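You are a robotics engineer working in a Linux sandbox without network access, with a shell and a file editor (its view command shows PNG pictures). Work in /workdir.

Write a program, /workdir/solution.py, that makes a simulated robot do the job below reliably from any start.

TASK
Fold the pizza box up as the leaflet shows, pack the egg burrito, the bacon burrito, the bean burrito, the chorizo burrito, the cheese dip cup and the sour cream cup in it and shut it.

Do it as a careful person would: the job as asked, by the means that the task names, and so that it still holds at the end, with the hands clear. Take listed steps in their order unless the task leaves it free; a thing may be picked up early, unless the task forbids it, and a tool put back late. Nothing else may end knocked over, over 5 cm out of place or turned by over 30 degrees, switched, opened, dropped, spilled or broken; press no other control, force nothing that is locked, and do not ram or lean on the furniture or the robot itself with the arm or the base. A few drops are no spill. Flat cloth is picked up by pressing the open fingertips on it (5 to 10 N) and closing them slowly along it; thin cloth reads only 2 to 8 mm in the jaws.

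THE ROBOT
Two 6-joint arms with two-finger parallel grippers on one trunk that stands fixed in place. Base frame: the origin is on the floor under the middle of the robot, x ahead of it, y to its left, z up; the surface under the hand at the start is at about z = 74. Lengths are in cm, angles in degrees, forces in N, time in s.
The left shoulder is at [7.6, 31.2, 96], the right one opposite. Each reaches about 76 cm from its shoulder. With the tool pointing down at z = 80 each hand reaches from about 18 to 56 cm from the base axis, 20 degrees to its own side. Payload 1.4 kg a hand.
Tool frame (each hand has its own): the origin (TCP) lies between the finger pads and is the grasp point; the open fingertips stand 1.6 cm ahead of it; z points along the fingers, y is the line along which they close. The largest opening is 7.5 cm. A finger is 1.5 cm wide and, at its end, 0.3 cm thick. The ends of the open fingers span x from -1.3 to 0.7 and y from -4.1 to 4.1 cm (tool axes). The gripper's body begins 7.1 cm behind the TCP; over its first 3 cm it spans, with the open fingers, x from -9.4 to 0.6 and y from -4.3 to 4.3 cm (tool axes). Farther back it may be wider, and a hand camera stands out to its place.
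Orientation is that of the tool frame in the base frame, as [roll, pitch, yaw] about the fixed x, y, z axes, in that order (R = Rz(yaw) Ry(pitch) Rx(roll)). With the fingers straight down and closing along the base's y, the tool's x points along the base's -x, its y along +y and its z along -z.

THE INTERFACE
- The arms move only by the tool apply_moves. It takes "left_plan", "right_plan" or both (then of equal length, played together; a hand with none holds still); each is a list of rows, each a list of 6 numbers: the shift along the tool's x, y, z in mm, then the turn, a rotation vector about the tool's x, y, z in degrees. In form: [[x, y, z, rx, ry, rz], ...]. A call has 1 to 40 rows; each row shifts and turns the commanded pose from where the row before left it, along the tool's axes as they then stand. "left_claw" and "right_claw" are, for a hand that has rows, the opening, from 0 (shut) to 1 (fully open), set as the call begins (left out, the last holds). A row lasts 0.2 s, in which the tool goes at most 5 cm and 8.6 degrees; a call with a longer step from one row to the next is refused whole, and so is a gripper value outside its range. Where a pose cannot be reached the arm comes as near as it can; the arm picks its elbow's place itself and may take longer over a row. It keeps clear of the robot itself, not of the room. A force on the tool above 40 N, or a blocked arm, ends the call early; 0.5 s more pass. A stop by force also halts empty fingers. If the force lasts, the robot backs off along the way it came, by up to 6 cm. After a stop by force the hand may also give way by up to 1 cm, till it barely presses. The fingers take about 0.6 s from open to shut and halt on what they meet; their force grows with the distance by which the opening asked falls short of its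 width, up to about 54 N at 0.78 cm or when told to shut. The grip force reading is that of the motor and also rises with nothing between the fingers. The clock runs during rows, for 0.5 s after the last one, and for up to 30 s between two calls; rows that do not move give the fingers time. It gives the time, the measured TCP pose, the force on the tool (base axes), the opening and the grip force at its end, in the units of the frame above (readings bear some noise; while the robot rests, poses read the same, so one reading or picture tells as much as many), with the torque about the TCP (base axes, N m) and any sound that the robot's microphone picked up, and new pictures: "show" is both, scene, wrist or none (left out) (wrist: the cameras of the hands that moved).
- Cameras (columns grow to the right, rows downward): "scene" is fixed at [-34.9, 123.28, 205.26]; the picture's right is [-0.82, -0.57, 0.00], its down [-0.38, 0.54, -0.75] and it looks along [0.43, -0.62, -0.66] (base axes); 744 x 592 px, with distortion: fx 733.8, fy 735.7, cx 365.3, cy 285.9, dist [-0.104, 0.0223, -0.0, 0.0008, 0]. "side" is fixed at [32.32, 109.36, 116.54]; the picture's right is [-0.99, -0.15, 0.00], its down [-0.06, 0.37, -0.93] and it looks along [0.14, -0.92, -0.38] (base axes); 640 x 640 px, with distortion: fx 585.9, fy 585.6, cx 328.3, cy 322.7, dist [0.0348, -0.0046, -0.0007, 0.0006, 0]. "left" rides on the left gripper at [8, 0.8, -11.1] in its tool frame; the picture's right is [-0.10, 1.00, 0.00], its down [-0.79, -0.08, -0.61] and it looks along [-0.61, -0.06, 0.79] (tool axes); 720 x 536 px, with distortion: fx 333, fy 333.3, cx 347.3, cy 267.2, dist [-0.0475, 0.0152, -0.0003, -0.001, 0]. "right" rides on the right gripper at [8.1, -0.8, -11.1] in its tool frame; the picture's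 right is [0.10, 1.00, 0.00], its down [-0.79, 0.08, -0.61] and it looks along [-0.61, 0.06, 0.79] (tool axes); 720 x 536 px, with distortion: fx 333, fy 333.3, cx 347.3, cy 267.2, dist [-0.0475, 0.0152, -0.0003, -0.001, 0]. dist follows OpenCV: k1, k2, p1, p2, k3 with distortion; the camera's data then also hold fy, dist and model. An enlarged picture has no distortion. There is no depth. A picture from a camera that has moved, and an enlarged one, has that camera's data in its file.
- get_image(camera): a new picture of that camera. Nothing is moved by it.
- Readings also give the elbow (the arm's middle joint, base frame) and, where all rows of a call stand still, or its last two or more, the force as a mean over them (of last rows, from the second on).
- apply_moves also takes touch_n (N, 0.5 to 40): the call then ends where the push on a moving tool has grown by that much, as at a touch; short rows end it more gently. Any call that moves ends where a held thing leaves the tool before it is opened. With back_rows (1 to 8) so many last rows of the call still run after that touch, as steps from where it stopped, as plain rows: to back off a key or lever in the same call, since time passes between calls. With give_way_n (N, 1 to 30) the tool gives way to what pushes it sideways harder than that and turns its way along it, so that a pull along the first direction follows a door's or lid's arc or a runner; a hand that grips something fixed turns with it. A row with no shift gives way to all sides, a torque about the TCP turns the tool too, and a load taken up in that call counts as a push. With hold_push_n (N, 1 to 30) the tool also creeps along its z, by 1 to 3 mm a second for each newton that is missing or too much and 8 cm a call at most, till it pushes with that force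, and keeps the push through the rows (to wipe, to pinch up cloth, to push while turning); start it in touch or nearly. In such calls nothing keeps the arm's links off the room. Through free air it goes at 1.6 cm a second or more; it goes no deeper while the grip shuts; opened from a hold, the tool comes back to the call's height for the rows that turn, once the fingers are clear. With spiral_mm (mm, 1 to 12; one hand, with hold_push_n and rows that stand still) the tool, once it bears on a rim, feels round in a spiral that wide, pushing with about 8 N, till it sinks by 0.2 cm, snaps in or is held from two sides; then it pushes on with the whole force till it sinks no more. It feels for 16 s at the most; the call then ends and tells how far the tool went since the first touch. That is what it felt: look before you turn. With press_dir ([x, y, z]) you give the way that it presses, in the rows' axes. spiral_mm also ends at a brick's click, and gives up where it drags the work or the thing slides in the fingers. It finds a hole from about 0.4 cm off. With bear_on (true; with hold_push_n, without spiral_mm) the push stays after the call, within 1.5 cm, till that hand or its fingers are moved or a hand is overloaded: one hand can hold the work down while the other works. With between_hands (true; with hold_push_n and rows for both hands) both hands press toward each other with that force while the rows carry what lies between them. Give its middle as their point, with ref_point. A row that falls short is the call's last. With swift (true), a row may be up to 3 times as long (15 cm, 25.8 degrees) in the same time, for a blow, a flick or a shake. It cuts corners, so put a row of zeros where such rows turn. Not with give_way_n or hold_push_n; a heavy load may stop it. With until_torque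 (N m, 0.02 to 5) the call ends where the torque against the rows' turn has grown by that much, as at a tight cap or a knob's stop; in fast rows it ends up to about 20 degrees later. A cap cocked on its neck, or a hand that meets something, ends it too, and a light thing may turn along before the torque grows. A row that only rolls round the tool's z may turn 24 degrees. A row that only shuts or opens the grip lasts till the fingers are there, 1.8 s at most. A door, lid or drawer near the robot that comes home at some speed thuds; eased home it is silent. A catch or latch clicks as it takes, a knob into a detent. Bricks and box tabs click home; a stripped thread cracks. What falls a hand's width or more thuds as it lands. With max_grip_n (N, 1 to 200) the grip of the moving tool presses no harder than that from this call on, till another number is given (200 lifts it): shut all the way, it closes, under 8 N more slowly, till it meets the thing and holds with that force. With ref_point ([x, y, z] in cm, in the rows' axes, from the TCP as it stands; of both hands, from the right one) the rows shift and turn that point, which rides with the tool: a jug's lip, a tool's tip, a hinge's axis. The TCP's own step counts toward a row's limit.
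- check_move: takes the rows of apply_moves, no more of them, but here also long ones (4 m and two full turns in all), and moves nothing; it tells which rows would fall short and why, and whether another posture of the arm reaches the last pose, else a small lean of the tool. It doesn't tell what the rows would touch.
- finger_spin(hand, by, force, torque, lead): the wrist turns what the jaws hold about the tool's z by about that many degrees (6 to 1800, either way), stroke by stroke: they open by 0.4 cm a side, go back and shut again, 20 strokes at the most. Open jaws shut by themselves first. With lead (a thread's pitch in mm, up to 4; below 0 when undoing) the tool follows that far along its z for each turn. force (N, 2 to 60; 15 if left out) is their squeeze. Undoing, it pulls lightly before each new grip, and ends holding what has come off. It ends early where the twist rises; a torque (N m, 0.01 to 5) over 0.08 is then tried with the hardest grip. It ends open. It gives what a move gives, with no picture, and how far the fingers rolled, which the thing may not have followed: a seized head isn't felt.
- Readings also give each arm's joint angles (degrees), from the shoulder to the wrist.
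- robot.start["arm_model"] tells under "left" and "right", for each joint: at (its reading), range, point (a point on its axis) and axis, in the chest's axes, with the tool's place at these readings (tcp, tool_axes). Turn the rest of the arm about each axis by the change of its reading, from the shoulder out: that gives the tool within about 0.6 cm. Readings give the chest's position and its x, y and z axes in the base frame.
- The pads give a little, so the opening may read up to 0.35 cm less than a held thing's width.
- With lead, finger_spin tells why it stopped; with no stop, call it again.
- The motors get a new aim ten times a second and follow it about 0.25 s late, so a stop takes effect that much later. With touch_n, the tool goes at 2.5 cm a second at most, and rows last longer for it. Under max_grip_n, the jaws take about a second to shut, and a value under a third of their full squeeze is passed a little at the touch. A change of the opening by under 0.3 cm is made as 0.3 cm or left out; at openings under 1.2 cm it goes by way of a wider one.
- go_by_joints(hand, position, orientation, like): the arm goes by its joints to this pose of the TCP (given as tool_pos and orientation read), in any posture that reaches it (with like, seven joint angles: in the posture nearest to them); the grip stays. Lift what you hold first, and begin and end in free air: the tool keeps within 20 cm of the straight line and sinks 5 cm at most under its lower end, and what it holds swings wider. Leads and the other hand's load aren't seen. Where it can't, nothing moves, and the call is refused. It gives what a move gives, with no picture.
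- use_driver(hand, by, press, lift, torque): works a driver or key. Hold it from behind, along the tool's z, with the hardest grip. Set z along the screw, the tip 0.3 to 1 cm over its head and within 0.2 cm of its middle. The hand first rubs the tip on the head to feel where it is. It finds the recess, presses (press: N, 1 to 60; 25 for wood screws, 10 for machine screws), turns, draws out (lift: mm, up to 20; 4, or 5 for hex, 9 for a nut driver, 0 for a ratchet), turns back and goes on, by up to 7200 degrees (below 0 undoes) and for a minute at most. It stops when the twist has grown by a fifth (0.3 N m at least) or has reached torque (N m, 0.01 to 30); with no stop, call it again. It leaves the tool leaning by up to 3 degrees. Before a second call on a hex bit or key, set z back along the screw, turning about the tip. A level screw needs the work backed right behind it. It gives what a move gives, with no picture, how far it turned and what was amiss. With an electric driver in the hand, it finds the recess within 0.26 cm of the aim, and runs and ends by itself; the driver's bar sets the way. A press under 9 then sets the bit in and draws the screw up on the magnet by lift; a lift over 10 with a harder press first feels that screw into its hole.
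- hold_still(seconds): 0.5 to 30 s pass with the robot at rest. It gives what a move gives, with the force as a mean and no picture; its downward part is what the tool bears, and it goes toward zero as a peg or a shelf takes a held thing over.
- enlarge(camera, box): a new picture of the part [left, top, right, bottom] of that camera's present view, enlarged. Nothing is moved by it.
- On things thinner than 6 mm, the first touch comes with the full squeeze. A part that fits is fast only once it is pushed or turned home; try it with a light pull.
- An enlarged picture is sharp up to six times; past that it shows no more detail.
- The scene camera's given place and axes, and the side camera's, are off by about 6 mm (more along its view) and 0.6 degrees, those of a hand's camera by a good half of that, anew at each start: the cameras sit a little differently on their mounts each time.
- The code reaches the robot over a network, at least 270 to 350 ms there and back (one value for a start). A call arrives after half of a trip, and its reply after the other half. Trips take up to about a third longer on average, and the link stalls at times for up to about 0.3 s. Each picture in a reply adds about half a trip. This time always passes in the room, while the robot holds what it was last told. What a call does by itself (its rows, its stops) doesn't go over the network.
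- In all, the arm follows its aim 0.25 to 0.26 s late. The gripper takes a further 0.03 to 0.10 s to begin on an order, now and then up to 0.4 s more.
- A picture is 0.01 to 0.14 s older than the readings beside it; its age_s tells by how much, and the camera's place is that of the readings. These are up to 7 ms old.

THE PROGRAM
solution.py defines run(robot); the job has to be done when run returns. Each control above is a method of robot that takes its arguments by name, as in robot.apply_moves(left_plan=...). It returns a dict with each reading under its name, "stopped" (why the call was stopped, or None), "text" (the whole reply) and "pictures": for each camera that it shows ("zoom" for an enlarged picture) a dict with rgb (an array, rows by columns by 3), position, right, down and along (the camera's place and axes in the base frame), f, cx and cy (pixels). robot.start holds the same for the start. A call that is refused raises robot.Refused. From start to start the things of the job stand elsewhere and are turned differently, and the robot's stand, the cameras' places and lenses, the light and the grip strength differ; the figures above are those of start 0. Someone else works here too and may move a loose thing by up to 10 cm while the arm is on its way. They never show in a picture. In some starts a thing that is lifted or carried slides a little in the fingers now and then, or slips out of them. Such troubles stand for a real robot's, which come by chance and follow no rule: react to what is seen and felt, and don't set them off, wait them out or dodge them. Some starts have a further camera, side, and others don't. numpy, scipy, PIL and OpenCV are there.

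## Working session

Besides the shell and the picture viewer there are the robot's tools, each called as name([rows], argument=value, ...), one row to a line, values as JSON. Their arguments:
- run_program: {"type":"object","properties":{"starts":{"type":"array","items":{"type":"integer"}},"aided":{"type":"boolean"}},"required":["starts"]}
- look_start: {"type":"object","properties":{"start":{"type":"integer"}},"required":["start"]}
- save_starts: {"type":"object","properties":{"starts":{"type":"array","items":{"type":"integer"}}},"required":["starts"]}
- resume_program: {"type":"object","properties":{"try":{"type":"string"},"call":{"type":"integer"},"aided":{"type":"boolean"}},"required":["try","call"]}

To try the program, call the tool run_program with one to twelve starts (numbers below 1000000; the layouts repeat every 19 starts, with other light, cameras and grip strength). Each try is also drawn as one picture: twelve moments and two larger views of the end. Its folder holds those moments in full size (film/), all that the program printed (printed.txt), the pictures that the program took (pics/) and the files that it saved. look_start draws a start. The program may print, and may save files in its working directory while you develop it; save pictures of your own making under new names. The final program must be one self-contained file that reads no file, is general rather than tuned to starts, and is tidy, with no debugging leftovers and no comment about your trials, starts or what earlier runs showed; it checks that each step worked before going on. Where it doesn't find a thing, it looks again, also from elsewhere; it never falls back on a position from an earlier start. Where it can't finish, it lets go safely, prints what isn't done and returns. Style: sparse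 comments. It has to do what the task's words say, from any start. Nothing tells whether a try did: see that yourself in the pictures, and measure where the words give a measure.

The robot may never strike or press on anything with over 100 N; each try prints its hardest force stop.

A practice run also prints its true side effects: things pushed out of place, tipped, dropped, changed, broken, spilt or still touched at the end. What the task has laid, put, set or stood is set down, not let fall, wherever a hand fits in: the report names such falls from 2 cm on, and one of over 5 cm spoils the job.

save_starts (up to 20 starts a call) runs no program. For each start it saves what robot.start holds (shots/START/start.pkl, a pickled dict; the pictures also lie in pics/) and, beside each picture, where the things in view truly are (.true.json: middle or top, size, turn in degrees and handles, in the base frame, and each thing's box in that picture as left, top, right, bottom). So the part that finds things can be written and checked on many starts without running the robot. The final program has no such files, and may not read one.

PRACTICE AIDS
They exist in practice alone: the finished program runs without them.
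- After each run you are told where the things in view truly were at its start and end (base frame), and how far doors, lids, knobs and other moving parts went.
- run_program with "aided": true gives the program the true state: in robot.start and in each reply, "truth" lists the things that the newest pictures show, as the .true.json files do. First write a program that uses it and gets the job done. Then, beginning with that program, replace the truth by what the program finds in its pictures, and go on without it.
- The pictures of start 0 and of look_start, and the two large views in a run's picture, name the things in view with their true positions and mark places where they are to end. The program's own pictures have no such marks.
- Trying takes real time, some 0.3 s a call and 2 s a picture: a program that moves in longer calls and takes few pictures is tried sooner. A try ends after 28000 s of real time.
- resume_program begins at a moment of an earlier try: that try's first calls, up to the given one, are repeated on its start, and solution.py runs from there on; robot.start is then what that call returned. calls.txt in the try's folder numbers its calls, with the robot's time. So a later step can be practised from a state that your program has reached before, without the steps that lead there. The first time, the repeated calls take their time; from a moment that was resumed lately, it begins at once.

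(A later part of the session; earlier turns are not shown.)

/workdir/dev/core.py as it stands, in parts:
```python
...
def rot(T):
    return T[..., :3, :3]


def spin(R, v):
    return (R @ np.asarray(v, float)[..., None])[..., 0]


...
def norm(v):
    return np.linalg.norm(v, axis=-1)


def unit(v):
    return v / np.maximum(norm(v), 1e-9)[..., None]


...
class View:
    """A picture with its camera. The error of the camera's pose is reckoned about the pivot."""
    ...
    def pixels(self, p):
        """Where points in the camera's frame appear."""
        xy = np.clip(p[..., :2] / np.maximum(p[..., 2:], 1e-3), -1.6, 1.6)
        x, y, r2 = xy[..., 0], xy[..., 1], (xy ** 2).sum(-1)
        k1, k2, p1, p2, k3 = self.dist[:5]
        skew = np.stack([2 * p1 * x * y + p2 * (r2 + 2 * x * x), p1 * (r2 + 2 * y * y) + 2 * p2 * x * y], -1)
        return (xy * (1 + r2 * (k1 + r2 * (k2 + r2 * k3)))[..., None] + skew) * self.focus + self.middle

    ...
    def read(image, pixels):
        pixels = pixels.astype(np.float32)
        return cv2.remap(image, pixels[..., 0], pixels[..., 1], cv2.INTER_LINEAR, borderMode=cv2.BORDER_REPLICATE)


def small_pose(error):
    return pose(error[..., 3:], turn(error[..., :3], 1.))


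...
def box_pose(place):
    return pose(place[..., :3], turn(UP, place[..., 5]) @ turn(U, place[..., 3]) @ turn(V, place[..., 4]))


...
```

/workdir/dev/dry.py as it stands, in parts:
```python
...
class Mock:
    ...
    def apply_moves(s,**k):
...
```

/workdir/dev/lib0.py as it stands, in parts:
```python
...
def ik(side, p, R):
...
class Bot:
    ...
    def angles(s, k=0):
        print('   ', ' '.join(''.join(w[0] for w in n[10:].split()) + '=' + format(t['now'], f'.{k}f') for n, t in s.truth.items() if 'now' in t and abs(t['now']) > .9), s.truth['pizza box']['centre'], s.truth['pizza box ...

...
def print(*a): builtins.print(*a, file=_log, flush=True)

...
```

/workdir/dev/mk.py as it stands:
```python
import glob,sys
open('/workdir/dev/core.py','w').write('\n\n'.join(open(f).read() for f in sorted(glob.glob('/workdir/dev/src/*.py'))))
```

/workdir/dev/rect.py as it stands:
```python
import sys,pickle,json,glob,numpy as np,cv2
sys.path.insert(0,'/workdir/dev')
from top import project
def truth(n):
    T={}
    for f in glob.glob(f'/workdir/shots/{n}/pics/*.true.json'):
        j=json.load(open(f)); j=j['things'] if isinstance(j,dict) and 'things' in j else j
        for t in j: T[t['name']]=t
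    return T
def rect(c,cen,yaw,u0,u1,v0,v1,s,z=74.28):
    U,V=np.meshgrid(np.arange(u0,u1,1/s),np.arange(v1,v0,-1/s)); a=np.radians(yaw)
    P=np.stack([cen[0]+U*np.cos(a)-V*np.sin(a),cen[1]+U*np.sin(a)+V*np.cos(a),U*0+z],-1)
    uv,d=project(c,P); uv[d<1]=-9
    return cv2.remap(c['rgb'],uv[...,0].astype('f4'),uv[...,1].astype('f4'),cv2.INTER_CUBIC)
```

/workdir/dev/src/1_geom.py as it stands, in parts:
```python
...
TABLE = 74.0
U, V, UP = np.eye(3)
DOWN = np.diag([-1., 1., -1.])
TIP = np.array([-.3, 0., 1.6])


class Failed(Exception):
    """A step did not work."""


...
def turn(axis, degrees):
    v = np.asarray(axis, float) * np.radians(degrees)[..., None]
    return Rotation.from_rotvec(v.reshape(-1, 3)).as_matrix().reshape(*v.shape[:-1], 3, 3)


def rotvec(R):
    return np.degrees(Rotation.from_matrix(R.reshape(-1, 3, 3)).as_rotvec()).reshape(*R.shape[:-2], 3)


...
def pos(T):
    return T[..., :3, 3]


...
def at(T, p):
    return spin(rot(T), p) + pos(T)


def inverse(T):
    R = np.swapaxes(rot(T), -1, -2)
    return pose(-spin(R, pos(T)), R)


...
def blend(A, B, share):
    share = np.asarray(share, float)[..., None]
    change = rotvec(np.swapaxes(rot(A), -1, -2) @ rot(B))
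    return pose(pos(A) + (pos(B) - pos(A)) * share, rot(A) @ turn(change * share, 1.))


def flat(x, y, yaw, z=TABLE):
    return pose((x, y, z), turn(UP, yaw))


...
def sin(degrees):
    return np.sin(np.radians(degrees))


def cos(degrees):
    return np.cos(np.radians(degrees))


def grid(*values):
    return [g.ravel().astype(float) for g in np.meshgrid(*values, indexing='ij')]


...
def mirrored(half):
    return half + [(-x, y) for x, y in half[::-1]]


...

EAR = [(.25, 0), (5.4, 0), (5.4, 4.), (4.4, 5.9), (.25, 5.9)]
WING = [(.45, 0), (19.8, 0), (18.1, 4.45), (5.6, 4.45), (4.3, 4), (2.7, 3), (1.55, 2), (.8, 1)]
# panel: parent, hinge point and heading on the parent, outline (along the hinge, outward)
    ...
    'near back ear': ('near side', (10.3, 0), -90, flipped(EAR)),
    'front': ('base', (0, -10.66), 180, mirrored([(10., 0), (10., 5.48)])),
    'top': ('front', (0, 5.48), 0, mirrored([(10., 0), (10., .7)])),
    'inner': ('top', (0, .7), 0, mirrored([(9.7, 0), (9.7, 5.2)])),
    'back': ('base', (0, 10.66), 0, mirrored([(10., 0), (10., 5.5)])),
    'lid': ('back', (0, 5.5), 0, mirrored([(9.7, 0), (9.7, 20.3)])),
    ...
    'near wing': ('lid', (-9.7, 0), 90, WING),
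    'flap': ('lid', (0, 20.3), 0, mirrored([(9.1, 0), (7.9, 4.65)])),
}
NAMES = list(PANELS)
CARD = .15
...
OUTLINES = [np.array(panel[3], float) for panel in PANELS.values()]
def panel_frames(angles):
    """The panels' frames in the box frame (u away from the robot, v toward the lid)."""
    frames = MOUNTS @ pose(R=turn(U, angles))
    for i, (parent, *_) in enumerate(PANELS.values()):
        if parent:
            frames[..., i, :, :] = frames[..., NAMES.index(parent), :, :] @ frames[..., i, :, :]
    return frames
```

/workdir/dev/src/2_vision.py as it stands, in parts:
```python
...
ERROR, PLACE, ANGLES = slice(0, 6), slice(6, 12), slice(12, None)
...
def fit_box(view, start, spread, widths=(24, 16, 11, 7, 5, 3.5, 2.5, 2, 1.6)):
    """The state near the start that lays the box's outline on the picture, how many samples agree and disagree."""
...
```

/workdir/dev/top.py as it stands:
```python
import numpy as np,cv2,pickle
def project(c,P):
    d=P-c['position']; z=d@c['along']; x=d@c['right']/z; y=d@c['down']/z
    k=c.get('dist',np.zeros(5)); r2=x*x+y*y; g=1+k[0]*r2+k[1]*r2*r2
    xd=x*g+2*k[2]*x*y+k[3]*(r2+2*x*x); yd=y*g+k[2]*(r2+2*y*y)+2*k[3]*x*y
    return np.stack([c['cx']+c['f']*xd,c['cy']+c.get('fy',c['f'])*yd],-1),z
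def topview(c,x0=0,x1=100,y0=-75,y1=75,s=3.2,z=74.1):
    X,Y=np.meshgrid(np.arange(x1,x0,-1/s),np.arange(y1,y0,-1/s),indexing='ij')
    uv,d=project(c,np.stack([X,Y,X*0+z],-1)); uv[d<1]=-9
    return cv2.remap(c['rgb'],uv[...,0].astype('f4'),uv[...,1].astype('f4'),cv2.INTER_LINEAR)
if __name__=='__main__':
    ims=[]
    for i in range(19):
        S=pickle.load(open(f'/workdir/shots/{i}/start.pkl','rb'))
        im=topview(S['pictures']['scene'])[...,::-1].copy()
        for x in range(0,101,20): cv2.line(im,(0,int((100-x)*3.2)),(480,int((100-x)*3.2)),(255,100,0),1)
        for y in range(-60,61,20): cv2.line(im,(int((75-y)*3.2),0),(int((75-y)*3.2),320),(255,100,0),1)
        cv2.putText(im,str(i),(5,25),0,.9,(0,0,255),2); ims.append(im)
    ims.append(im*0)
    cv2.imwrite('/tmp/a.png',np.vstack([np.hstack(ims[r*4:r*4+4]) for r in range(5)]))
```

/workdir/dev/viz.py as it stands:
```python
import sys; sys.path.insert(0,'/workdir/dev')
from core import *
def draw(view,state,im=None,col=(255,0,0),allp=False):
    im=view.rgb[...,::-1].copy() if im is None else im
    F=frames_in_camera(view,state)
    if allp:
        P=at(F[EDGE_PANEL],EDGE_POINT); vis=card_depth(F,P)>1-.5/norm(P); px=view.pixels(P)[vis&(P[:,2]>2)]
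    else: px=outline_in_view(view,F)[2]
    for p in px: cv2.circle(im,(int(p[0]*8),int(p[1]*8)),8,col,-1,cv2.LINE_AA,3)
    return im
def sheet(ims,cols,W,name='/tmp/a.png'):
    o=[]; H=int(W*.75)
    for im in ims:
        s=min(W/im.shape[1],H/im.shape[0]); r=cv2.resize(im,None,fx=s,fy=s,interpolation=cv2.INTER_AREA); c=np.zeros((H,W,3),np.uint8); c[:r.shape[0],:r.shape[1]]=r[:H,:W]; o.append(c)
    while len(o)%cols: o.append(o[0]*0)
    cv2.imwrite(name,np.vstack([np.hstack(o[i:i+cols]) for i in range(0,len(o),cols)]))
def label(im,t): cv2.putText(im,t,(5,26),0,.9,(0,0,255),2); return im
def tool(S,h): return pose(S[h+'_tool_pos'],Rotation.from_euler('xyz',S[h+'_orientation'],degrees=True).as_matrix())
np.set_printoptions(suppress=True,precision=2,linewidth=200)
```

View /tmp/a.png

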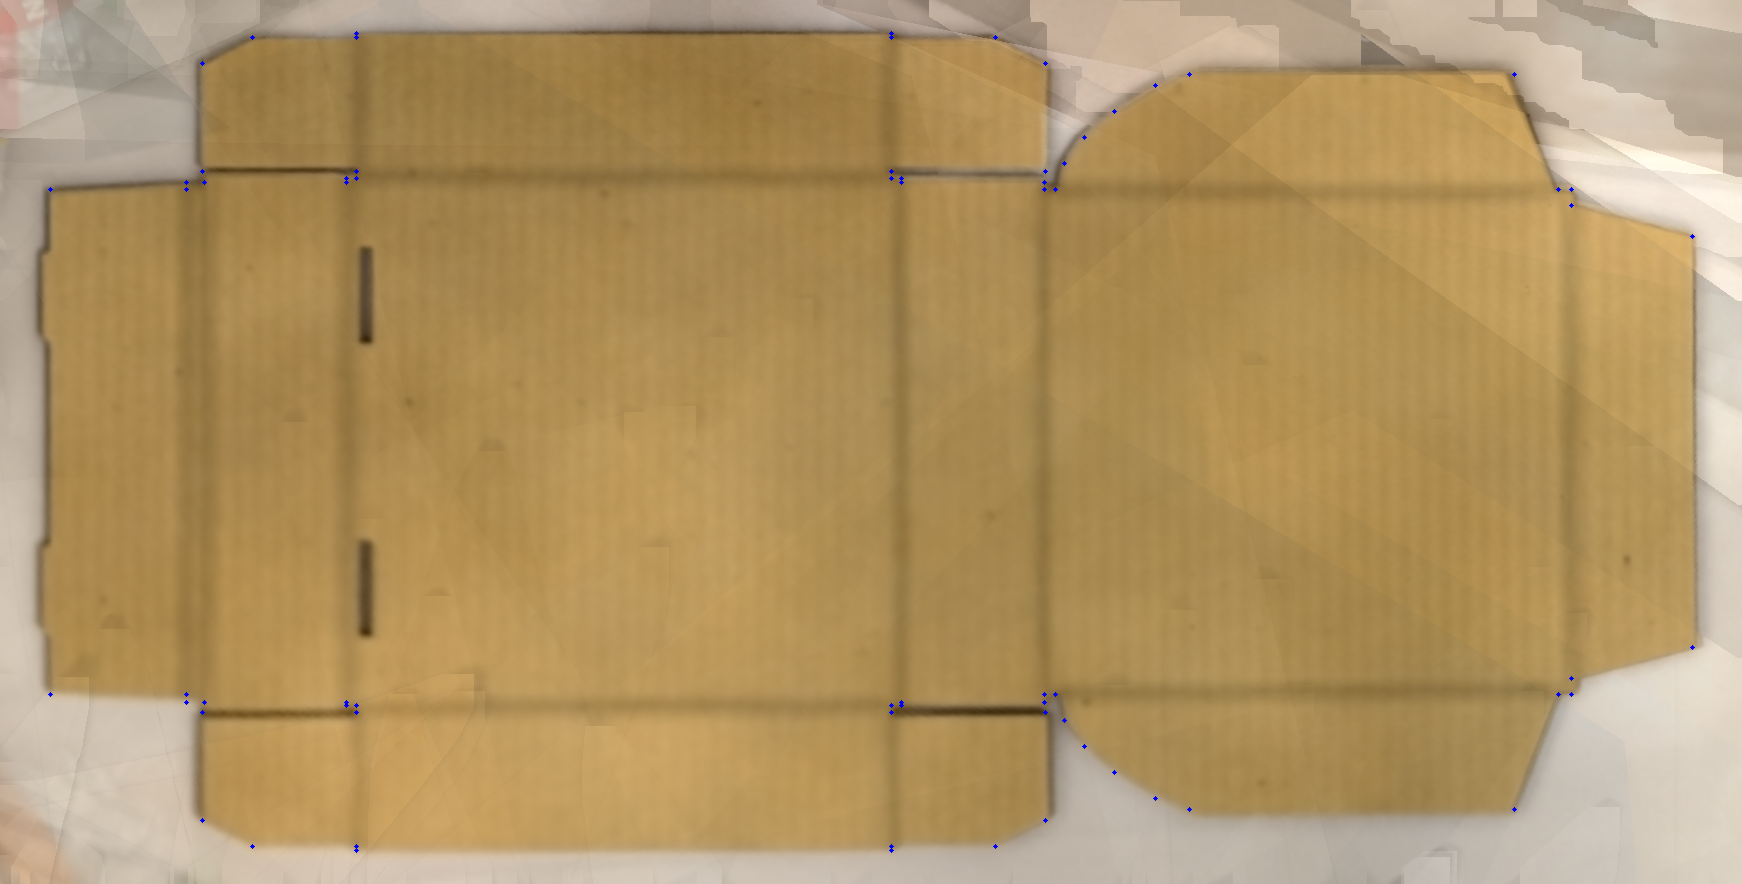

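```bash
cd /workdir/dev; python3 - <<'EOF'
s=open('src/1_geom.py').read()
s=s.replace("EAR = [(.25, 0), (5.4, 0), (5.4, 4.), (4.4, 5.9), (.25, 5.9)]","EAR = [(.35, 0), (5.45, 0), (5.45, 4.1), (4.4, 6.), (.35, 6.)]")
s=s.replace("WING = [(.45, 0), (19.8, 0), (18.1, 4.45), (5.6, 4.45), (4.3, 4), (2.7, 3), (1.55, 2), (.8, 1)]","WING = [(.45, 0), (19.8, 0), (18., 4.65), (5.8, 4.65), (4.1, 4), (2.55, 3), (1.4, 2), (.7, 1)]")
s=s.replace("mirrored([(10., 0), (10., 5.48)])","mirrored([(10.25, 0), (10.25, 5.48)])").replace("mirrored([(9.7, 0), (9.7, 5.2)])","mirrored([(9.9, 0), (9.7, 5.3)])").replace("mirrored([(10., 0), (10., 5.5)])","mirrored([(10.25, 0), (10.25, 5.5)])").replace("(7.9, 4.65)","(7.9, 4.75)")
open('src/1_geom.py','w').write(s)
EOF
python3 mk.py; cat > /tmp/w/t3.py <<'EOF'
import sys,pickle,time; sys.path.insert(0,'/workdir/dev')
from viz import *
ims=[]
for h in('left','right'):
    R=[]
    for n in range(19):
        S=pickle.load(open(f'/workdir/shots/{n}/start.pkl','rb'))
        v=View(S['pictures'][h],tool(S,h)); w=S[h+'_gripper_width']
        row=[]; cr=[]
        for sg in(-1,1):
            P=np.array([.3,sg*(w/2+.15),1.6]); px=v.pixels(at(inverse(v.mount),P)); x,y=px.astype(int)
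            c=cv2.resize(v.rgb[y-25:y+35,x-22:x+22,::-1],None,fx=2.2,fy=2.2,interpolation=cv2.INTER_CUBIC); cv2.circle(c,(48,55),2,(0,0,255),-1); cr.append(c)
        ims.append(np.hstack(cr))
    print(h,pos(v.mount),px)
ims+= [ims[0]*0]*2
cv2.imwrite('/tmp/a.png',np.vstack([np.hstack(ims[i:i+8]) for i in range(0,40,8)]))
EOF
python3 /tmp/w/t3.py
```

```text
left [  8.08   0.75 -11.11] [435.48 224.14]
right [  8.11  -0.82 -11.05] [433.6  240.32]
```

View /tmp/a.png

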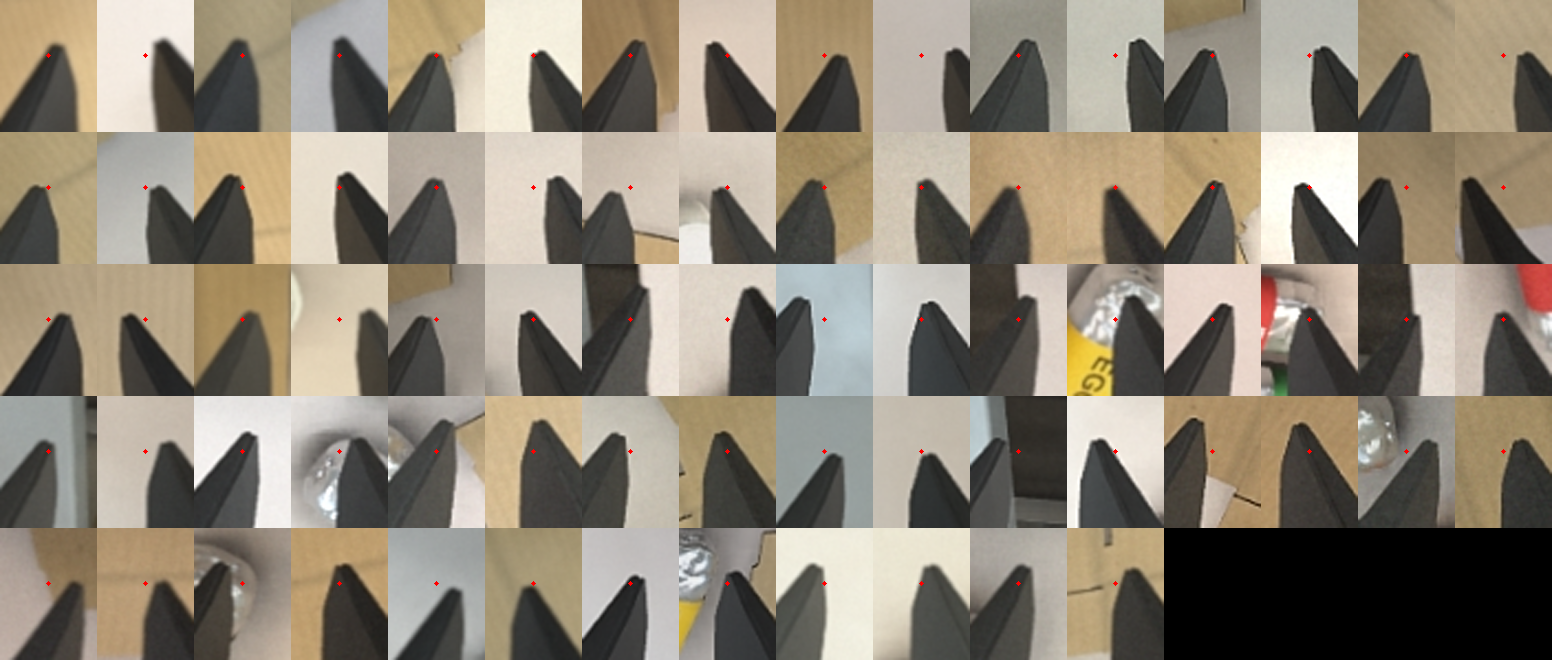

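```bash
cd /workdir/dev; cat >> src/2_vision.py <<'EOF'


def mount_shift(view, opening):
    """How far a hand's camera sits from its given place, from the two fingertips seen against the table."""
    tips = np.array([(.5, side * (opening / 2 + .18), 1.6) for side in (-1, 1)])
    seen = []
    for x, y in view.pixels(at(inverse(view.mount), tips)).astype(int):
        patch = np.exp(view.light[y - 30:y + 40, x - 30:x + 30])
        ground, finger = np.median(patch[:12]), np.percentile(patch[-20:], 15)
        if finger > .6 * ground or patch[:12].min() < .75 * ground:
            return None
        rows, columns = np.nonzero(patch < (ground + finger) / 2)
        seen.append((x - 30 + columns[rows < rows.min() + 4].mean(), y - 30 + rows.min() - .5))
    rays = unit(view.rays(np.array(seen)) @ rot(view.mount).T)
    sideways = np.eye(3) - rays[:, :, None] * rays[:, None]
    shift = np.linalg.solve(sideways.sum(0) + .005 * np.eye(3), spin(sideways, tips - pos(view.mount)).sum(0))
    return shift if norm(shift) < 1.6 else None
EOF
python3 mk.py; cat > /tmp/w/t3.py <<'EOF'
import sys,pickle,time; sys.path.insert(0,'/workdir/dev')
from viz import *
from rect import truth
for h in('left','right'):
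    R=[];E=[]
    for n in range(19):
        S=pickle.load(open(f'/workdir/shots/{n}/start.pkl','rb'))
        v=View(S['pictures'][h],tool(S,h)); s=mount_shift(v,S[h+'_gripper_width'])
        if s is None: continue
        R.append(s); T=truth(n)['pizza box']
        v=View(S['pictures'][h],tool(S,h),s); x=np.zeros(27); x[PLACE]=[*T['centre'][:2],74,0,0,T['yaw']]
        sp=np.zeros(27); sp[:6]=[3,3,3,.6,.6,.6]
        y,a,d=fit_box(v,x,sp); E.append(y[:6]); print(n,h[0],s,y[:6],a,d)
    print(h,np.mean(R,0),np.std(R,0),np.mean(E,0),np.std(E,0))
EOF
python3 /tmp/w/t3.py
```

```text
0 l [-0.17 -0.25  0.07] [ 0.22 -0.42  0.2   0.15  0.03 -0.11] 290 5
1 l [-0.15  0.02 -0.12] [-0.11  0.06 -1.99  0.19  0.33 -0.26] 205 14
2 l [-0.01 -0.02  0.16] [-4.04 -2.84  1.04  0.4   1.12  0.16] 149 15
3 l [ 0.31  0.11 -0.87] [ 0.99 -0.99  0.93 -0.17  0.33 -0.05] 196 19
4 l [-0.17 -0.48  0.47] [-0.71 -3.92 -3.29  0.38  0.82 -0.2 ] 229 3
6 l [-0.27 -0.08  0.47] [ 0.7   0.67  1.98  0.28  0.12 -0.28] 140 2
7 l [-0.15 -0.26  0.46] [ 0.21 -0.34  3.42  0.36 -0.03  0.03] 290 30
8 l [-0.28 -0.01  0.65] [ 0.33  3.18 -5.16  0.25  0.47 -0.3 ] 236 9
9 l [-0.37  0.02  0.4 ] [ 0.14 -3.19 -1.69 -0.02  0.72 -0.12] 186 6
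10 l [-0.39 -0.23  0.55] [-1.43 -1.7   2.12 -0.05  0.69 -0.26] 128 2
11 l [0.01 0.28 0.26] [-0.15 -4.91  1.18  0.18  0.91  0.05] 210 8
12 l [-0.19  0.06  0.3 ] [-0.61  1.49  0.37  0.02  0.02 -0.04] 215 22
13 l [0.06 0.14 0.12] [-1.21 -0.59  0.36  0.12  0.35  0.07] 300 30
14 l [ 0.3   0.09 -0.47] [ 2.26  0.93 -0.53 -0.29 -0.21 -0.05] 176 18
15 l [ 0.12  0.66 -0.42] [-3.01  1.5  -1.66  0.08  0.86 -0.06] 267 9
16 l [ 0.66  0.1  -1.03] [-1.23  0.97  0.56 -0.1   0.67 -0.04] 241 10
18 l [-0.07  0.19  0.16] [ 1.48 -1.11  1.68  0.24  0.23 -0.31] 151 1
left [-0.05  0.02  0.07] [0.26 0.24 0.48] [-0.36 -0.66 -0.03  0.12  0.44 -0.1 ] [1.5  2.07 2.09 0.19 0.37 0.14]
7 r [-0.42 -0.05 -0.47] [-1.3  -3.56  2.95  0.52  0.04 -0.04] 221 21
9 r [ 0.21 -0.15 -0.07] [-0.02 -2.46  1.91 -0.05 -0.12  0.04] 72 0
11 r [-0.42  0.38 -0.19] [-0.92 -1.18  1.55  0.41  0.45 -0.16] 321 21
13 r [ 0.33 -0.41 -0.39] [ 0.4  -2.36  1.56  0.34  0.11 -0.2 ] 181 21
15 r [ 0.65 -0.12 -0.63] [ 1.57 -1.26  0.86  0.39 -0.25 -0.2 ] 219 24
right [ 0.07 -0.07 -0.35] [0.42 0.26 0.2 ] [-0.05 -2.16  1.76  0.32  0.05 -0.11] [1.01 0.88 0.68 0.19 0.24 0.1 ]
```

```bash
cd /workdir/dev; cat > src/3_arm.py <<'EOF'
# ---------------------------------------------------------------- the arms

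LOWEST = np.array([-148, -88, 2, -88, 2, -118.])
HIGHEST = np.array([173, 118, 175, 88, 178, 118.])
STIFFNESS = np.array([80, 80, 80, 10, 10, 10.])  # N m per radian
FRICTION = np.array([.25, .8, .55, .55, .5, .4])  # degrees by which a moving joint trails
FLANGE = np.array([[0, 0, 1.], [0, 1, 0], [-1, 0, 0]])
# Balls (x, y, z, radius) that cover a finger, the rest of the hand, and the links behind it.
FINGER = np.array([(-.3, .2, 1., .6), (-.4, .5, -.8, .9), (-.8, 1., -3, 1.3), (-3, .6, -3.8, 1.1),
                   (-1, 1.5, -6, 1.6), (-4.4, 1.5, -6.3, 1.6), (-7.8, 1.5, -6.8, 1.5)])
HAND = np.array([(x, y, -9, 2.) for x in (-7.8, -4.4, -1) for y in (-2.8, 2.8)]
                + [(-4.4, 0, -12, 3.8), (-4.4, 0, -16.6, 3.8), (4, 0, -11.5, 1.3), (9.2, .8, -12, 2.7)])
LINKS = {3: np.array([(0, 0, 0, 4.4), (7.2, 0, 4.8, 4.4)]),
         2: np.array([(0, 0, 0, 5.2), (3, 0, 6, 4.6)] + [(x, 0, 6, 4.8) for x in (8, 12, 16, 20)]),
         1: np.array([(0, 0, z, 5.) for z in (11, 16, 21)])}
TIP_BALLS, FINGER_BALLS, HAND_BALLS = 4, 2 * len(FINGER), 2 * len(FINGER) + len(HAND) + 2


class Arm:
    """Kinematics and give of one arm, and what was last asked of it."""

    def __init__(self, name):
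        self.name, self.side = name, 1 if name == 'left' else -1
        self.base = np.array([6., 30. * self.side, 96.])
        self.aim = self.sent = self.reading = None
        self.opening, self.grip = 7.5, 0.
        self.trail = np.zeros(6)
        self.error = np.zeros(6)
        self.shift = None
        self.load = None

    @property
    def pose(self):
        return self.reading @ small_pose(self.error)

    def bearing(self, p):
        return np.degrees(np.arctan2(p[..., 1] - self.base[1], p[..., 0] - self.base[0]))

    def joints(self, T):
        """The joint angles for tool poses, and the degrees left to the nearest limit."""
        wrist = at(T, (-4.4, 0, -16.63))
        swing = self.bearing(wrist)
        R = turn(UP, -swing) @ rot(T)
        yaw = np.degrees(np.arcsin(np.clip(R[..., 1, 2], -1, 1)))
        pitch = np.degrees(np.arctan2(-R[..., 2, 2], R[..., 0, 2]))
        left = np.swapaxes(turn(V, pitch) @ turn(UP, yaw) @ FLANGE, -1, -2) @ R
        roll = np.degrees(np.arctan2(left[..., 1, 0], left[..., 0, 0]))
        out = norm((wrist - self.base)[..., :2]) - 2 - 7.4 * cos(pitch)
        high = wrist[..., 2] - self.base[2] + 7.4 * sin(pitch)
        upper, fore, span = 26.4, math.hypot(24.5, 6), np.hypot(out, high)
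        lift = np.degrees(np.arctan2(high, out)
                          + np.arccos(np.clip((upper ** 2 + span ** 2 - fore ** 2) / (2 * upper * span), -1, 1)))
        drop = np.degrees(np.arctan2(high - upper * sin(lift), out - upper * cos(lift)) - math.atan2(6, 24.5))
        q = np.stack([-self.side * swing, 90 - lift, lift - drop, pitch + drop,
                      90 + self.side * yaw, -self.side * roll], -1)
        return q, np.minimum(4 * (upper + fore - span), np.minimum(q - LOWEST, HIGHEST - q).min(-1))

    def links(self, q):
        """The frames of the six joints and of the tool."""
        steps = [pose(self.base, turn(UP, -self.side * q[..., 0])), pose((2, 0, 0), turn(V, q[..., 1])),
                 pose((0, 0, 26.4), turn(V, q[..., 2] - 90)), pose((24.5, 0, 6), turn(V, q[..., 3])),
                 pose((7.4, 0, 0), turn(UP, self.side * (q[..., 4] - 90)) @ FLANGE),
                 pose(R=turn(UP, -self.side * q[..., 5])), pose((4.4, 0, 16.63))]
        frames = steps[:1]
        for step in steps[1:]:
            frames.append(frames[-1] @ step)
        return frames

    def levers(self, q, point):
        """The joints' torques for each newton along x, y and z at the point."""
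        axes = (-self.side * UP, V, V, V, -self.side * U, -self.side * UP)
        return np.stack([np.cross(spin(rot(frame), axis), (point - pos(frame)) / 100)
                         for frame, axis in zip(self.links(q), axes)], -2)

    def pushing(self, T, force, spot=TIP):
        """The pose to ask for, so that the soft arm stays at T while a spot of the tool pushes with the force."""
        q = self.joints(T)[0]
        return self.links(q + np.degrees(spin(self.levers(q, at(T, spot)), force) / STIFFNESS))[-1]

    def force(self):
        """The push at the fingertips, from how far the joints fall short."""
        q, weight = self.joints(self.reading)[0], 1 / np.array([.4, .7, 1., .1, .1, .1])
        torque = np.radians(self.joints(self.aim)[0] - q) * STIFFNESS
        return np.linalg.lstsq(self.levers(q, at(self.reading, TIP)) * weight[:, None], torque * weight, rcond=None)[0]

    def balls(self, q, opening):
        frames = self.links(q)
        fingers = np.stack([(FINGER + [0, opening / 2, 0, 0]) * [1, side, 1, 1] for side in (-1, 1)], 1).reshape(-1, 4)
        parts = [(frames[-1], fingers), (frames[-1], HAND * [1, self.side, 1, 1])]
        parts += [(frames[i], balls) for i, balls in LINKS.items()]
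        if self.load is not None:
            parts.append((frames[-1], self.load))
        middles = [balls[:, :3] @ np.swapaxes(rot(T), -1, -2) + pos(T)[..., None, :] for T, balls in parts]
        return np.concatenate(middles, -2), np.concatenate([balls[:, 3] for _, balls in parts])


def block_gap(middles, radii, block):
    frame, half = block
    return (norm(np.maximum(abs((middles - pos(frame)) @ rot(frame)) - half, 0)) - radii).min(-1)


def ball_gap(middles, radii, others, other_radii):
    squares = (middles ** 2).sum(-1)[..., None] + (others ** 2).sum(-1) - 2 * middles @ others.T
    return (np.sqrt(np.maximum(squares, 0)) - radii[:, None] - other_radii).min((-1, -2))


def upright(heading, lean=0., toward=0.):
    """The tool pointing down with its camera toward the heading, then leant to point toward another one."""
    return turn(spin(turn(UP, toward), -V), lean) @ turn(UP, np.asarray(heading, float) + 180) @ DOWN


CROSSBAR = pose((4, 0, 87.75)), np.array([12.6, 45, 4.25])
EOF
cat > src/4_cell.py <<'EOF'
# ---------------------------------------------------------------- moving about

class Cell:
    """The robot, what is known of the things before it, and safe moves among them."""

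    def __init__(self, robot):
        self.robot = robot
        self.left, self.right = self.arms = Arm('left'), Arm('right')
        self.place, self.angles = None, np.zeros(len(NAMES))
        self.items, self.leaflet = {}, None
        self.random = np.random.default_rng(0)
        self.note(robot.start)
        for arm in self.arms:
            arm.aim = arm.sent = arm.reading

    @property
    def box(self):
        return box_pose(self.place)

    def other(self, arm):
        return self.right if arm is self.left else self.left

    def angle(self, panel):
        return self.angles[NAMES.index(panel)]

    def expect(self, panel, angle):
        self.angles[NAMES.index(panel)] = angle

    def note(self, reply):
        for arm in self.arms:
            turned = Rotation.from_euler('xyz', reply[arm.name + '_orientation'], degrees=True)
            arm.reading = pose(reply[arm.name + '_tool_pos'], turned.as_matrix())
            arm.opening, arm.grip = reply[arm.name + '_gripper_width'], reply[arm.name + '_gripper_force']
            arm.twist = rot(arm.reading).T @ reply[arm.name + '_wrist_torque']

    def move(self, arm, way, rows=None, opening=None, squeeze=None, speed=3., swing=6.5):
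        """Lead the tool through the poses. Tells whether it came through without a stop."""
        way = np.reshape(way, (-1, 4, 4)) @ inverse(small_pose(arm.error))
        aims, last = [], arm.aim
        for goal, least in zip(way, np.broadcast_to(rows or 1, len(way))):
            count = max(least, math.ceil(norm(pos(goal) - pos(last)) / speed),
                        math.ceil(norm(rotvec(rot(last).T @ rot(goal))) / swing))
            aims += list(blend(last, goal, np.arange(1, count + 1) / count))
            last = goal
        options = {} if squeeze is None else {'max_grip_n': squeeze}
        if opening is not None:
            options[arm.name + '_claw'] = float(np.clip(opening / 7.5, 0, 1))
        while aims:
            reply = self.play(arm, aims[:40], options)
            if not reply['stopped']:
                aims = aims[40:]
            elif 'held thing left' in reply['stopped'] and arm.load is None:
                aims = aims[int(re.search(r'row (\d+)', reply['stopped']).group(1)):] or aims[-1:]
            else:
                return False
            if 'out of reach' in reply['text']:
                arm.aim = arm.sent = arm.reading
                return False
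        return True

    def play(self, arm, aims, options):
        plan = []
        for aim in aims:
            before, (q, slack) = arm.joints(arm.aim)[0], arm.joints(aim)
            arm.trail = np.clip(arm.trail + np.clip((q - before) / .3, -1, 1), -1, 1)
            goal = arm.links(np.clip(q + arm.trail * FRICTION, LOWEST + .5, HIGHEST - .5))[-1]
            step = inverse(arm.sent) @ goal
            shift, swing = pos(step), rotvec(rot(step))
            share = min(1, 4.9 / max(norm(shift), 1e-6), 8.5 / max(norm(swing), 1e-6))
            plan.append([round(float(x), 4) for x in (*(shift * share * 10), *(swing * share))])
            arm.aim, arm.sent = aim, arm.sent @ pose(shift * share, turn(swing * share, 1.))
        reply = self.robot.apply_moves(**{arm.name + '_plan': plan}, **options)
        self.note(reply)
        if 'now the measured one' in reply['text']:
            arm.aim = arm.sent = arm.reading
            arm.trail = np.zeros(6)
        return reply

    def set_grip(self, arm, opening, squeeze=200, rows=4):
        return self.move(arm, arm.aim @ small_pose(arm.error), rows, opening, squeeze)

    def settle(self, arm, goal, within=.12):
        """Bring the free tool onto the pose."""
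        self.move(arm, goal)
        for _ in range(3):
            miss = pos(goal) - pos(arm.pose)
            if norm(miss) < within:
                break
            self.move(arm, pose(miss * .9) @ arm.aim @ small_pose(arm.error), 2)

    # ---- clearance

    def panel_blocks(self, skip=()):
        if self.place is None:
            return []
        return [(frame @ pose((*(outline.max(0) + outline.min(0)) / 2, 0)), np.array([*np.ptp(outline, axis=0) / 2, CARD]))
                for name, frame, outline in zip(NAMES, self.box @ panel_frames(self.angles), OUTLINES)
                if name not in skip]

    def item_blocks(self, skip=()):
        return [(flat(*spot, TABLE + SIZES[name][2] / 2), SIZES[name] / 2)
                for name, spot in self.items.items() if name not in skip]

    def own_room(self, arm, way, opening, others):
        """The room left to the joints' limits, the crossbar and the other arm."""
        q, slack = arm.joints(way)
        middles, radii = arm.balls(q, opening)
        room = np.minimum((slack - 2) / 3, block_gap(middles[..., :HAND_BALLS, :], radii[:HAND_BALLS], CROSSBAR) - .8)
        if others is None:
            others = [self.other(arm).reading, self.other(arm).aim]
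        for T in others:
            other = self.other(arm)
            room = np.minimum(room, ball_gap(middles, radii, *other.balls(other.joints(T)[0], 5.)) - 2.2)
        return room, middles, radii

    def room(self, arm, way, opening=0., skip=(), free=FINGER_BALLS, others=None):
        """The least clearance at each pose, in cm. The first so many balls of the fingers may touch card."""
        room, middles, radii = self.own_room(arm, way, opening, others)
        room = np.minimum(room, (middles[..., TIP_BALLS:, 2] - radii[TIP_BALLS:]).min(-1) - TABLE + 1)
        for block in self.item_blocks(skip):
            room = np.minimum(room, block_gap(middles, radii, block) - .4)
        if self.leaflet is not None:
            room = np.minimum(room, block_gap(middles, radii, self.leaflet) - .5)
        for block in self.panel_blocks(skip):
            room = np.minimum(room, block_gap(middles[..., free:, :], radii[free:], block) + .3 * (free > 0))
        return room

    def choose(self, arm, ways, cost, force=None, spot=TIP, others=None, **options):
        """The best of the ways (by stance, then by step) and its score, which is below -20 if it is barred."""
        room = self.room(arm, ways, others=others, **options).min(1)
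        if force is not None:
            loaded = self.own_room(arm, arm.pushing(ways, force, spot), options.get('opening', 0.), others)[0]
            room = np.minimum(room, loaded.min(1) + .5)
        score = np.minimum(room, 2.5) - cost + np.where(room < 0, room * 10 - 30, 0)
        return int(score.argmax()), score.max()

    def travel(self, arm, goal, opening=None):
        """Go through free air to the pose, round whatever is in the way."""
        start, end = arm.joints(arm.aim)[0], arm.joints(goal @ inverse(small_pose(arm.error)))[0]
        if norm(pos(arm.aim) - pos(arm.reading)) > 2.5:
            self.move(arm, arm.pose, 4)
            start = arm.joints(arm.aim)[0]
        wide = max(arm.opening, opening or 0)
        shares = np.linspace(0, 1, 9)[:, None]
        for scatter in (0, 8, 16, 28, 40):
            count = 120 if scatter else 1
            noise = self.random.normal(size=(count, 2, 6)) * [1, .7, .7, 1, .8, .8] * scatter
            noise += self.random.normal(size=(count, 1, 6)) * scatter * .7 + np.array([0, -.5, -.3, 0, 0, 0]) * scatter
            vias = start + (end - start) * np.array([[.25], [.75]]) + noise
            knots = np.concatenate([np.tile(start, (count, 1, 1)), vias, np.tile(end, (count, 1, 1))], 1)
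            q = (knots[:, :-1, None] + (knots[:, 1:] - knots[:, :-1])[:, :, None] * shares).reshape(count, -1, 6)
            way = arm.links(np.clip(q, LOWEST, HIGHEST))[-1]
            room = np.minimum(self.room(arm, way, wide, free=0), pos(way)[..., 2] - TABLE - 2)
            # Close to either end, the way need not be roomier than that end is.
            need = np.minimum(room[:, :1] - .3 + .35 * norm(pos(way) - pos(way[:, :1])),
                              room[:, -1:] - .3 + .35 * norm(pos(way) - pos(way[:, -1:])))
            short = np.maximum(np.minimum(need, 1.8) - room, 0).max(1)
            best = (short * 100 + norm(np.diff(pos(way), axis=1)).sum(1) + .1 * norm(np.diff(q, axis=1)).sum(1)).argmin()
            if short[best] < .02 * scatter + .01:
                break
        else:
            raise Failed(f'no free way for the {arm.name} hand')
        knots, way = np.clip(knots[best], LOWEST + 2, HIGHEST - 2), []
        for a, b in zip(knots, knots[1:]):
            ends = arm.links(np.array([a, b]))[-1]
            count = math.ceil(max(abs(b - a).max() / 5, norm(pos(ends[1]) - pos(ends[0])) / 2.6, .1))
            way += list(arm.links(a + (b - a) * np.arange(1, count + 1)[:, None] / count)[-1])
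        if not self.move(arm, np.array(way) @ small_pose(arm.error), opening=opening,
                         squeeze=None if opening is None else 200, speed=4., swing=7.5):
            raise Failed(f'the {arm.name} hand was stopped on its way')

    def park(self, arm):
        """Out to the arm's own side, clear of the work."""
        x, y, z = grid((26, 30), (40, 46, 52), (96, 102))
        spots = np.column_stack([x, y * arm.side, z])
        ways = pose(spots, upright(arm.bearing(spots) + 180))[:, None]
        self.travel(arm, ways[self.choose(arm, ways, abs(y - 46) * .02, opening=7.5, free=0)[0], 0])
EOF
python3 - <<'EOF'
s=open('/workdir/dev/src/1_geom.py').read()
s=s.replace("""

class Failed""","""
BURRITOS = ('egg burrito', 'bacon burrito', 'bean burrito', 'chorizo burrito')
CUPS = ('cheese dip cup', 'sour cream cup')
SIZES = {**{name: np.array([11.2, 4.2, 3.6]) for name in BURRITOS}, **{name: np.array([4.4, 4.4, 3.5]) for name in CUPS}}


class Failed""",1).replace("TIP = np.array([-.3, 0., 1.6])\n\n","TIP = np.array([-.3, 0., 1.6])\n",1)
open('/workdir/dev/src/1_geom.py','w').write(s)
EOF
python3 mk.py; cat > /tmp/w/t4.py <<'EOF'
import sys; sys.path.insert(0,'/workdir/dev')
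from viz import *
import lib0
r=np.random.default_rng(1)
for h in('left','right'):
    a=Arm(h)
    for i in range(3):
        p=np.array([40,0,80])+r.normal(size=3)*5; R=upright(180+r.normal()*30,20,r.normal()*50); T=pose(p,R); F=r.normal(size=3)*5
        q,m=a.joints(T); q0,m0=lib0.ik(h,p,R); L=a.pushing(T,F); p1,R1=lib0.loaded(h,p,R,F,at(T,TIP))
        print(abs(q-q0).max(),m-m0,abs(a.links(q)[-1]-T).max(),abs(pos(L)-p1).max(),abs(rot(L)-R1).max())
print(upright(90,30,0))
EOF
python3 /tmp/w/t4.py; rm -f log.txt text.txt
```

```text
0.0 0.0 1.4210854715202004e-14 0.0 0.0
2.1316282072803006e-14 0.0 1.4210854715202004e-14 1.4210854715202004e-14 3.885780586188048e-16
2.842170943040401e-14 0.0 2.1316282072803006e-14 1.021405182655144e-14 3.3306690738754696e-16
4.973799150320701e-14 0.0 7.105427357601002e-15 1.4210854715202004e-14 3.3306690738754696e-16
1.4210854715202004e-14 -2.842170943040401e-14 0.9418718151405301 2.842170943040401e-14 1.1102230246251565e-16
0.0 0.0 2.6645352591003757e-15 0.0 0.0
[[ 0.    0.87  0.5 ]
 [ 1.   -0.    0.  ]
 [ 0.    0.5  -0.87]]
```

```bash
cd /workdir/dev; cat > aid.py <<'EOF'
"""practice harness: logging, truth, resume"""
import sys,pickle,glob,time,builtins,copy,traceback
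sys.path.insert(0,'/workdir/dev')
import core
from core import *
np.set_printoptions(suppress=True,precision=1,linewidth=200)
TN={'far side':'right side','near side':'left side','far front ear':'right front ear','far back ear':'right back ear','near front ear':'left front ear','near back ear':'left back ear','front':'front wall','top':'wall top','inner':'inner wall','back':'back wall','lid':'lid','far wing':'right lid wing','near wing':'left lid wing','flap':'lid flap'}
SHORT={n:''.join(w[0] for w in n.split()) if ' ' in n else n for n in NAMES}
_log=open('log.txt','w'); _txt=open('text.txt','w')
def log(*a): builtins.print(*a,file=_log,flush=True)
core.print=lambda *a,**k:(log('PRINT',*a),builtins.print(*a,**k))
def fmt(angles,least=1.5): return ' '.join(f'{SHORT[n]}={a:.0f}' for n,a in zip(NAMES,angles) if abs(a)>least)
class Spy:
    def __init__(s,robot):
        s.r=robot; s.start=robot.start; s.Refused=robot.Refused; s.n=0; s.truth={}; s.fresh=set(); s.take(robot.start); s.cell=None; s.t=robot.start['t']
    def take(s,r):
        if r.get('truth'): s.fresh={t['name'] for t in r['truth']}
        for t in r.get('truth') or []: s.truth[t['name']]=t
        s.t=r.get('t',getattr(s,'t',0)) or getattr(s,'t',0)
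    def __getattr__(s,name):
        def call(**k):
            r=getattr(s.r,name)(**k); s.n+=1; s.take(r); builtins.print('#',s.n,name,r['text'],file=_txt,flush=True)
            if name=='apply_moves':
                extra=[l for l in r['text'].split('\n') if l and not l.startswith(('left_','right_','t:','chest','head','left joints','right joints','stops so far'))]
                if extra: log('   TXT',s.n,extra)
            return r
        return call
    def state(s):
        t=s.truth.get('pizza box')
        if not t: return None,None
        return np.array([*t['centre'][:2],74,0,0,t['yaw']],float),np.array([s.truth.get('pizza box '+TN.get(n,''),{}).get('now',0) for n in NAMES],float)
    def items(s): return {n:np.array([*t['centre'][:2],t.get('yaw',0)],float) for n,t in s.truth.items() if n in SIZES}
class Logged:
    quiet=False; tag=''
    def __init__(s,robot,resume=None):
        s.spy=Spy(robot); super().__init__(s.spy); s.spy.cell=s; s.base=0
        if robot.start['t']>0:
            for f in sorted(glob.glob('/workdir/runs/*/state.pkl'))[::-1]:
                S=[]; fh=open(f,'rb')
                try:
                    while 1: S.append(pickle.load(fh))
                except EOFError: pass
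                c=[x for x in S if x[0]<=robot.start['t']+.01]
                if c and robot.start['t']-c[-1][0]<8 and all(norm(pos(a.reading)-pos(b.reading))<.05 for a,b in zip(s.arms,c[-1][2]['arms'])):
                    s.__dict__.update(c[-1][2]); s.spy.n=c[-1][1]; log('resumed from',f,c[-1][1]); break
            else: log('resumed without state')
        s.fh=open('state.pkl','wb')
    def save(s):
        pickle.dump((s.spy.t,s.spy.n,{k:v for k,v in s.__dict__.items() if k not in('robot','spy','fh','tag','quiet')}),s.fh); s.fh.flush()
    def move(s,arm,*a,**k):
        ok=super().move(arm,*a,**k); s.save(); f=sys._getframe(1); names=[]
        while f and len(names)<2: names.append(f'{f.f_code.co_name}:{f.f_lineno}'); f=f.f_back
        if not s.quiet:
            B=inverse(s.box) if s.place is not None else np.eye(4)
            log(f"#{s.spy.n} {'<'.join(names)} {arm.name[0]} tip={at(B@arm.pose,TIP)} F={rot(B)@arm.force()} w={arm.opening:.2f} g={arm.grip:.0f}"+('' if ok else ' STOP'))
        return ok
    def record(s,camera,picture,**more):
        arm=getattr(s,camera,None); p=dict(picture); p['rgb']=cv2.imencode('.png',p['rgb'])[1]
        pickle.dump(dict(n=s.spy.n,camera=camera,picture=p,reading=arm and arm.reading,shift=arm and arm.shift,opening=arm and arm.opening,force=arm and arm.force(),truth=s.spy.state(),fresh=s.spy.fresh,items=s.spy.items(),raw=s.spy.truth.get('pizza box'),**more),open(f'look_{s.spy.n:04d}.pkl','wb'))
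def load(run,pat='*'):
    for f in sorted(glob.glob(f'/workdir/runs/{run}*/look_{pat}.pkl')):
        d=pickle.load(open(f,'rb')); d['picture']['rgb']=cv2.imdecode(d['picture']['rgb'],1); d['file']=f; yield d
EOF
cat > dry.py <<'EOF'
import sys,pickle,json,glob,os,runpy,time,numpy as np
from scipy.spatial.transform import Rotation as Rot
sys.path.insert(0,'/workdir/dev')
os.makedirs('/tmp/dry',exist_ok=True); os.chdir('/tmp/dry')
from rect import truth
n=sys.argv[1]
class Mock:
    Refused=Exception; dry=True
    def __init__(s):
        s.start=pickle.load(open(f'/workdir/shots/{n}/start.pkl','rb')); T=truth(n); s.c={}; s.k=0; s.rows=0
        if len(sys.argv)>2: x,y,a=map(float,sys.argv[2:5]); T['pizza box'].update(centre=[x,y,74.1],yaw=a)
        s.start['truth']=list(T.values()); s.r=dict(s.start); s.r['text']=''; s.r['stopped']=None; s.r.pop('truth')
    def apply_moves(s,**k):
        s.r=dict(s.r)
        for h in('left','right'):
            if h+'_plan' not in k: continue
            p,R=s.c.get(h) or (np.array(s.r[h+'_tool_pos']),Rot.from_euler('xyz',s.r[h+'_orientation'],degrees=True).as_matrix())
            assert 1<=len(k[h+'_plan'])<=40
            for r in k[h+'_plan']:
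                assert np.linalg.norm(r[:3])<=50 and np.linalg.norm(r[3:])<=8.6,('step',h,r)
                p=p+R@np.array(r[:3])/10; R=R@Rot.from_rotvec(r[3:],degrees=True).as_matrix()
            s.c[h]=(p,R); s.rows+=len(k[h+'_plan'])+4
            s.r[h+'_tool_pos']=list(p); s.r[h+'_orientation']=list(Rot.from_matrix(R).as_euler('xyz',degrees=True))
            s.k+=1; s.r[h+'_wrist_torque']=R@[(-1)**s.k*.8,0,0]
            if h+'_claw' in k: s.r[h+'_gripper_width']=k[h+'_claw']*7.5
        return s.r
    def get_image(s,camera): return dict(s.r,pictures={camera:s.start['pictures'].get(camera,s.start['pictures']['scene'])})
    def hold_still(s,seconds): return s.r
m=Mock(); t=time.time(); runpy.run_path('/workdir/solution.py')['run'](m); print('dry ok',m.k,'calls',round(m.rows*.2),'s sim',round(time.time()-t),'s cpu')
EOF
cat > /workdir/solution.py <<'EOF'
import sys; sys.path.insert(0,'/workdir/dev')
from aid import *
class J(Logged,Cell): pass
def run(robot):
    s=J(robot); s.place,_=s.spy.state(); s.items=s.spy.items(); r=np.random.default_rng(0)
    def pic(c): s.record(c,s.robot.get_image(camera=c)['pictures'][c])
    for a in s.arms: s.park(a)
    for a in s.arms:
        for x,y,z,l,t in ((32,25,100,45,0),(32,12,100,55,-10),(30,30,104,25,-30),(34,10,100,15,-20)):
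            s.travel(a,pose((x,y*a.side,z),upright(180+t*a.side,l,t*a.side))); pic(a.name)
        k=0
        while k<22:
            p=at(s.box,(r.uniform(-12,8),r.uniform(-18,30),r.uniform(7,20))); R=upright(r.uniform(0,360),r.uniform(0,30),r.uniform(0,360))
            T=pose(p,R)
            if s.room(a,T[None],7.5)[0]<1.5 or p[0]>47: continue
            s.travel(a,T); pic(a.name); k+=1
            if k%4==0:
                T=T@pose(R=turn(UP,70*np.sign(a.joints(T)[0][5])*a.side))
                if s.room(a,T[None],7.5)[0]>1: s.travel(a,T); pic(a.name)
        s.park(a)
EOF
cd /workdir; python3 dev/dry.py 10 && head -12 /tmp/dry/log.txt
```

```text
dry ok 65 calls 283 s sim 3 s cpu
#1 travel:589<park:598 l tip=[ 8.2 47.9 20.5] F=[-0.6  0.2 -1.8] w=7.51 g=0
#2 travel:589<park:598 r tip=[-30.6 -35.7  20.5] F=[-0.8  0.2 -1.8] w=7.51 g=0
#3 travel:589<run:10 l tip=[ 5.6 25.7 25.2] F=[ 0.9 -0.6 -2.1] w=7.51 g=0
#5 travel:589<run:10 l tip=[ 0.1 13.6 24.7] F=[-1.7  1.4  1.8] w=7.51 g=0
#7 travel:589<run:10 l tip=[ 5.3 30.8 28.6] F=[0.1 0.4 1.5] w=7.51 g=0
#9 travel:589<run:10 l tip=[ 0.6 10.9 24.4] F=[-0.5  0.5  2. ] w=7.51 g=0
#11 travel:589<run:16 l tip=[-7.2  2.1  5.2] F=[0.7 0.8 3.3] w=7.51 g=0
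#13 travel:589<run:16 l tip=[-2.3 25.4 17.8] F=[-0.2 -0.1 -1.2] w=7.51 g=0
#15 travel:589<run:16 l tip=[ 7.4  3.2 15. ] F=[0.  0.6 0.9] w=7.51 g=0
#17 travel:589<run:16 l tip=[ 3.5  6.5 17.9] F=[ 0.8  0.2 -1.9] w=7.51 g=0
#19 travel:589<run:19 l tip=[ 3.9  6.5 17.3] F=[-0.7 -0.6  1.6] w=7.51 g=0
#21 travel:589<run:16 l tip=[3.7 8.5 9.1] F=[ 0.5 -0.1  0.2] w=7.51 g=0
```

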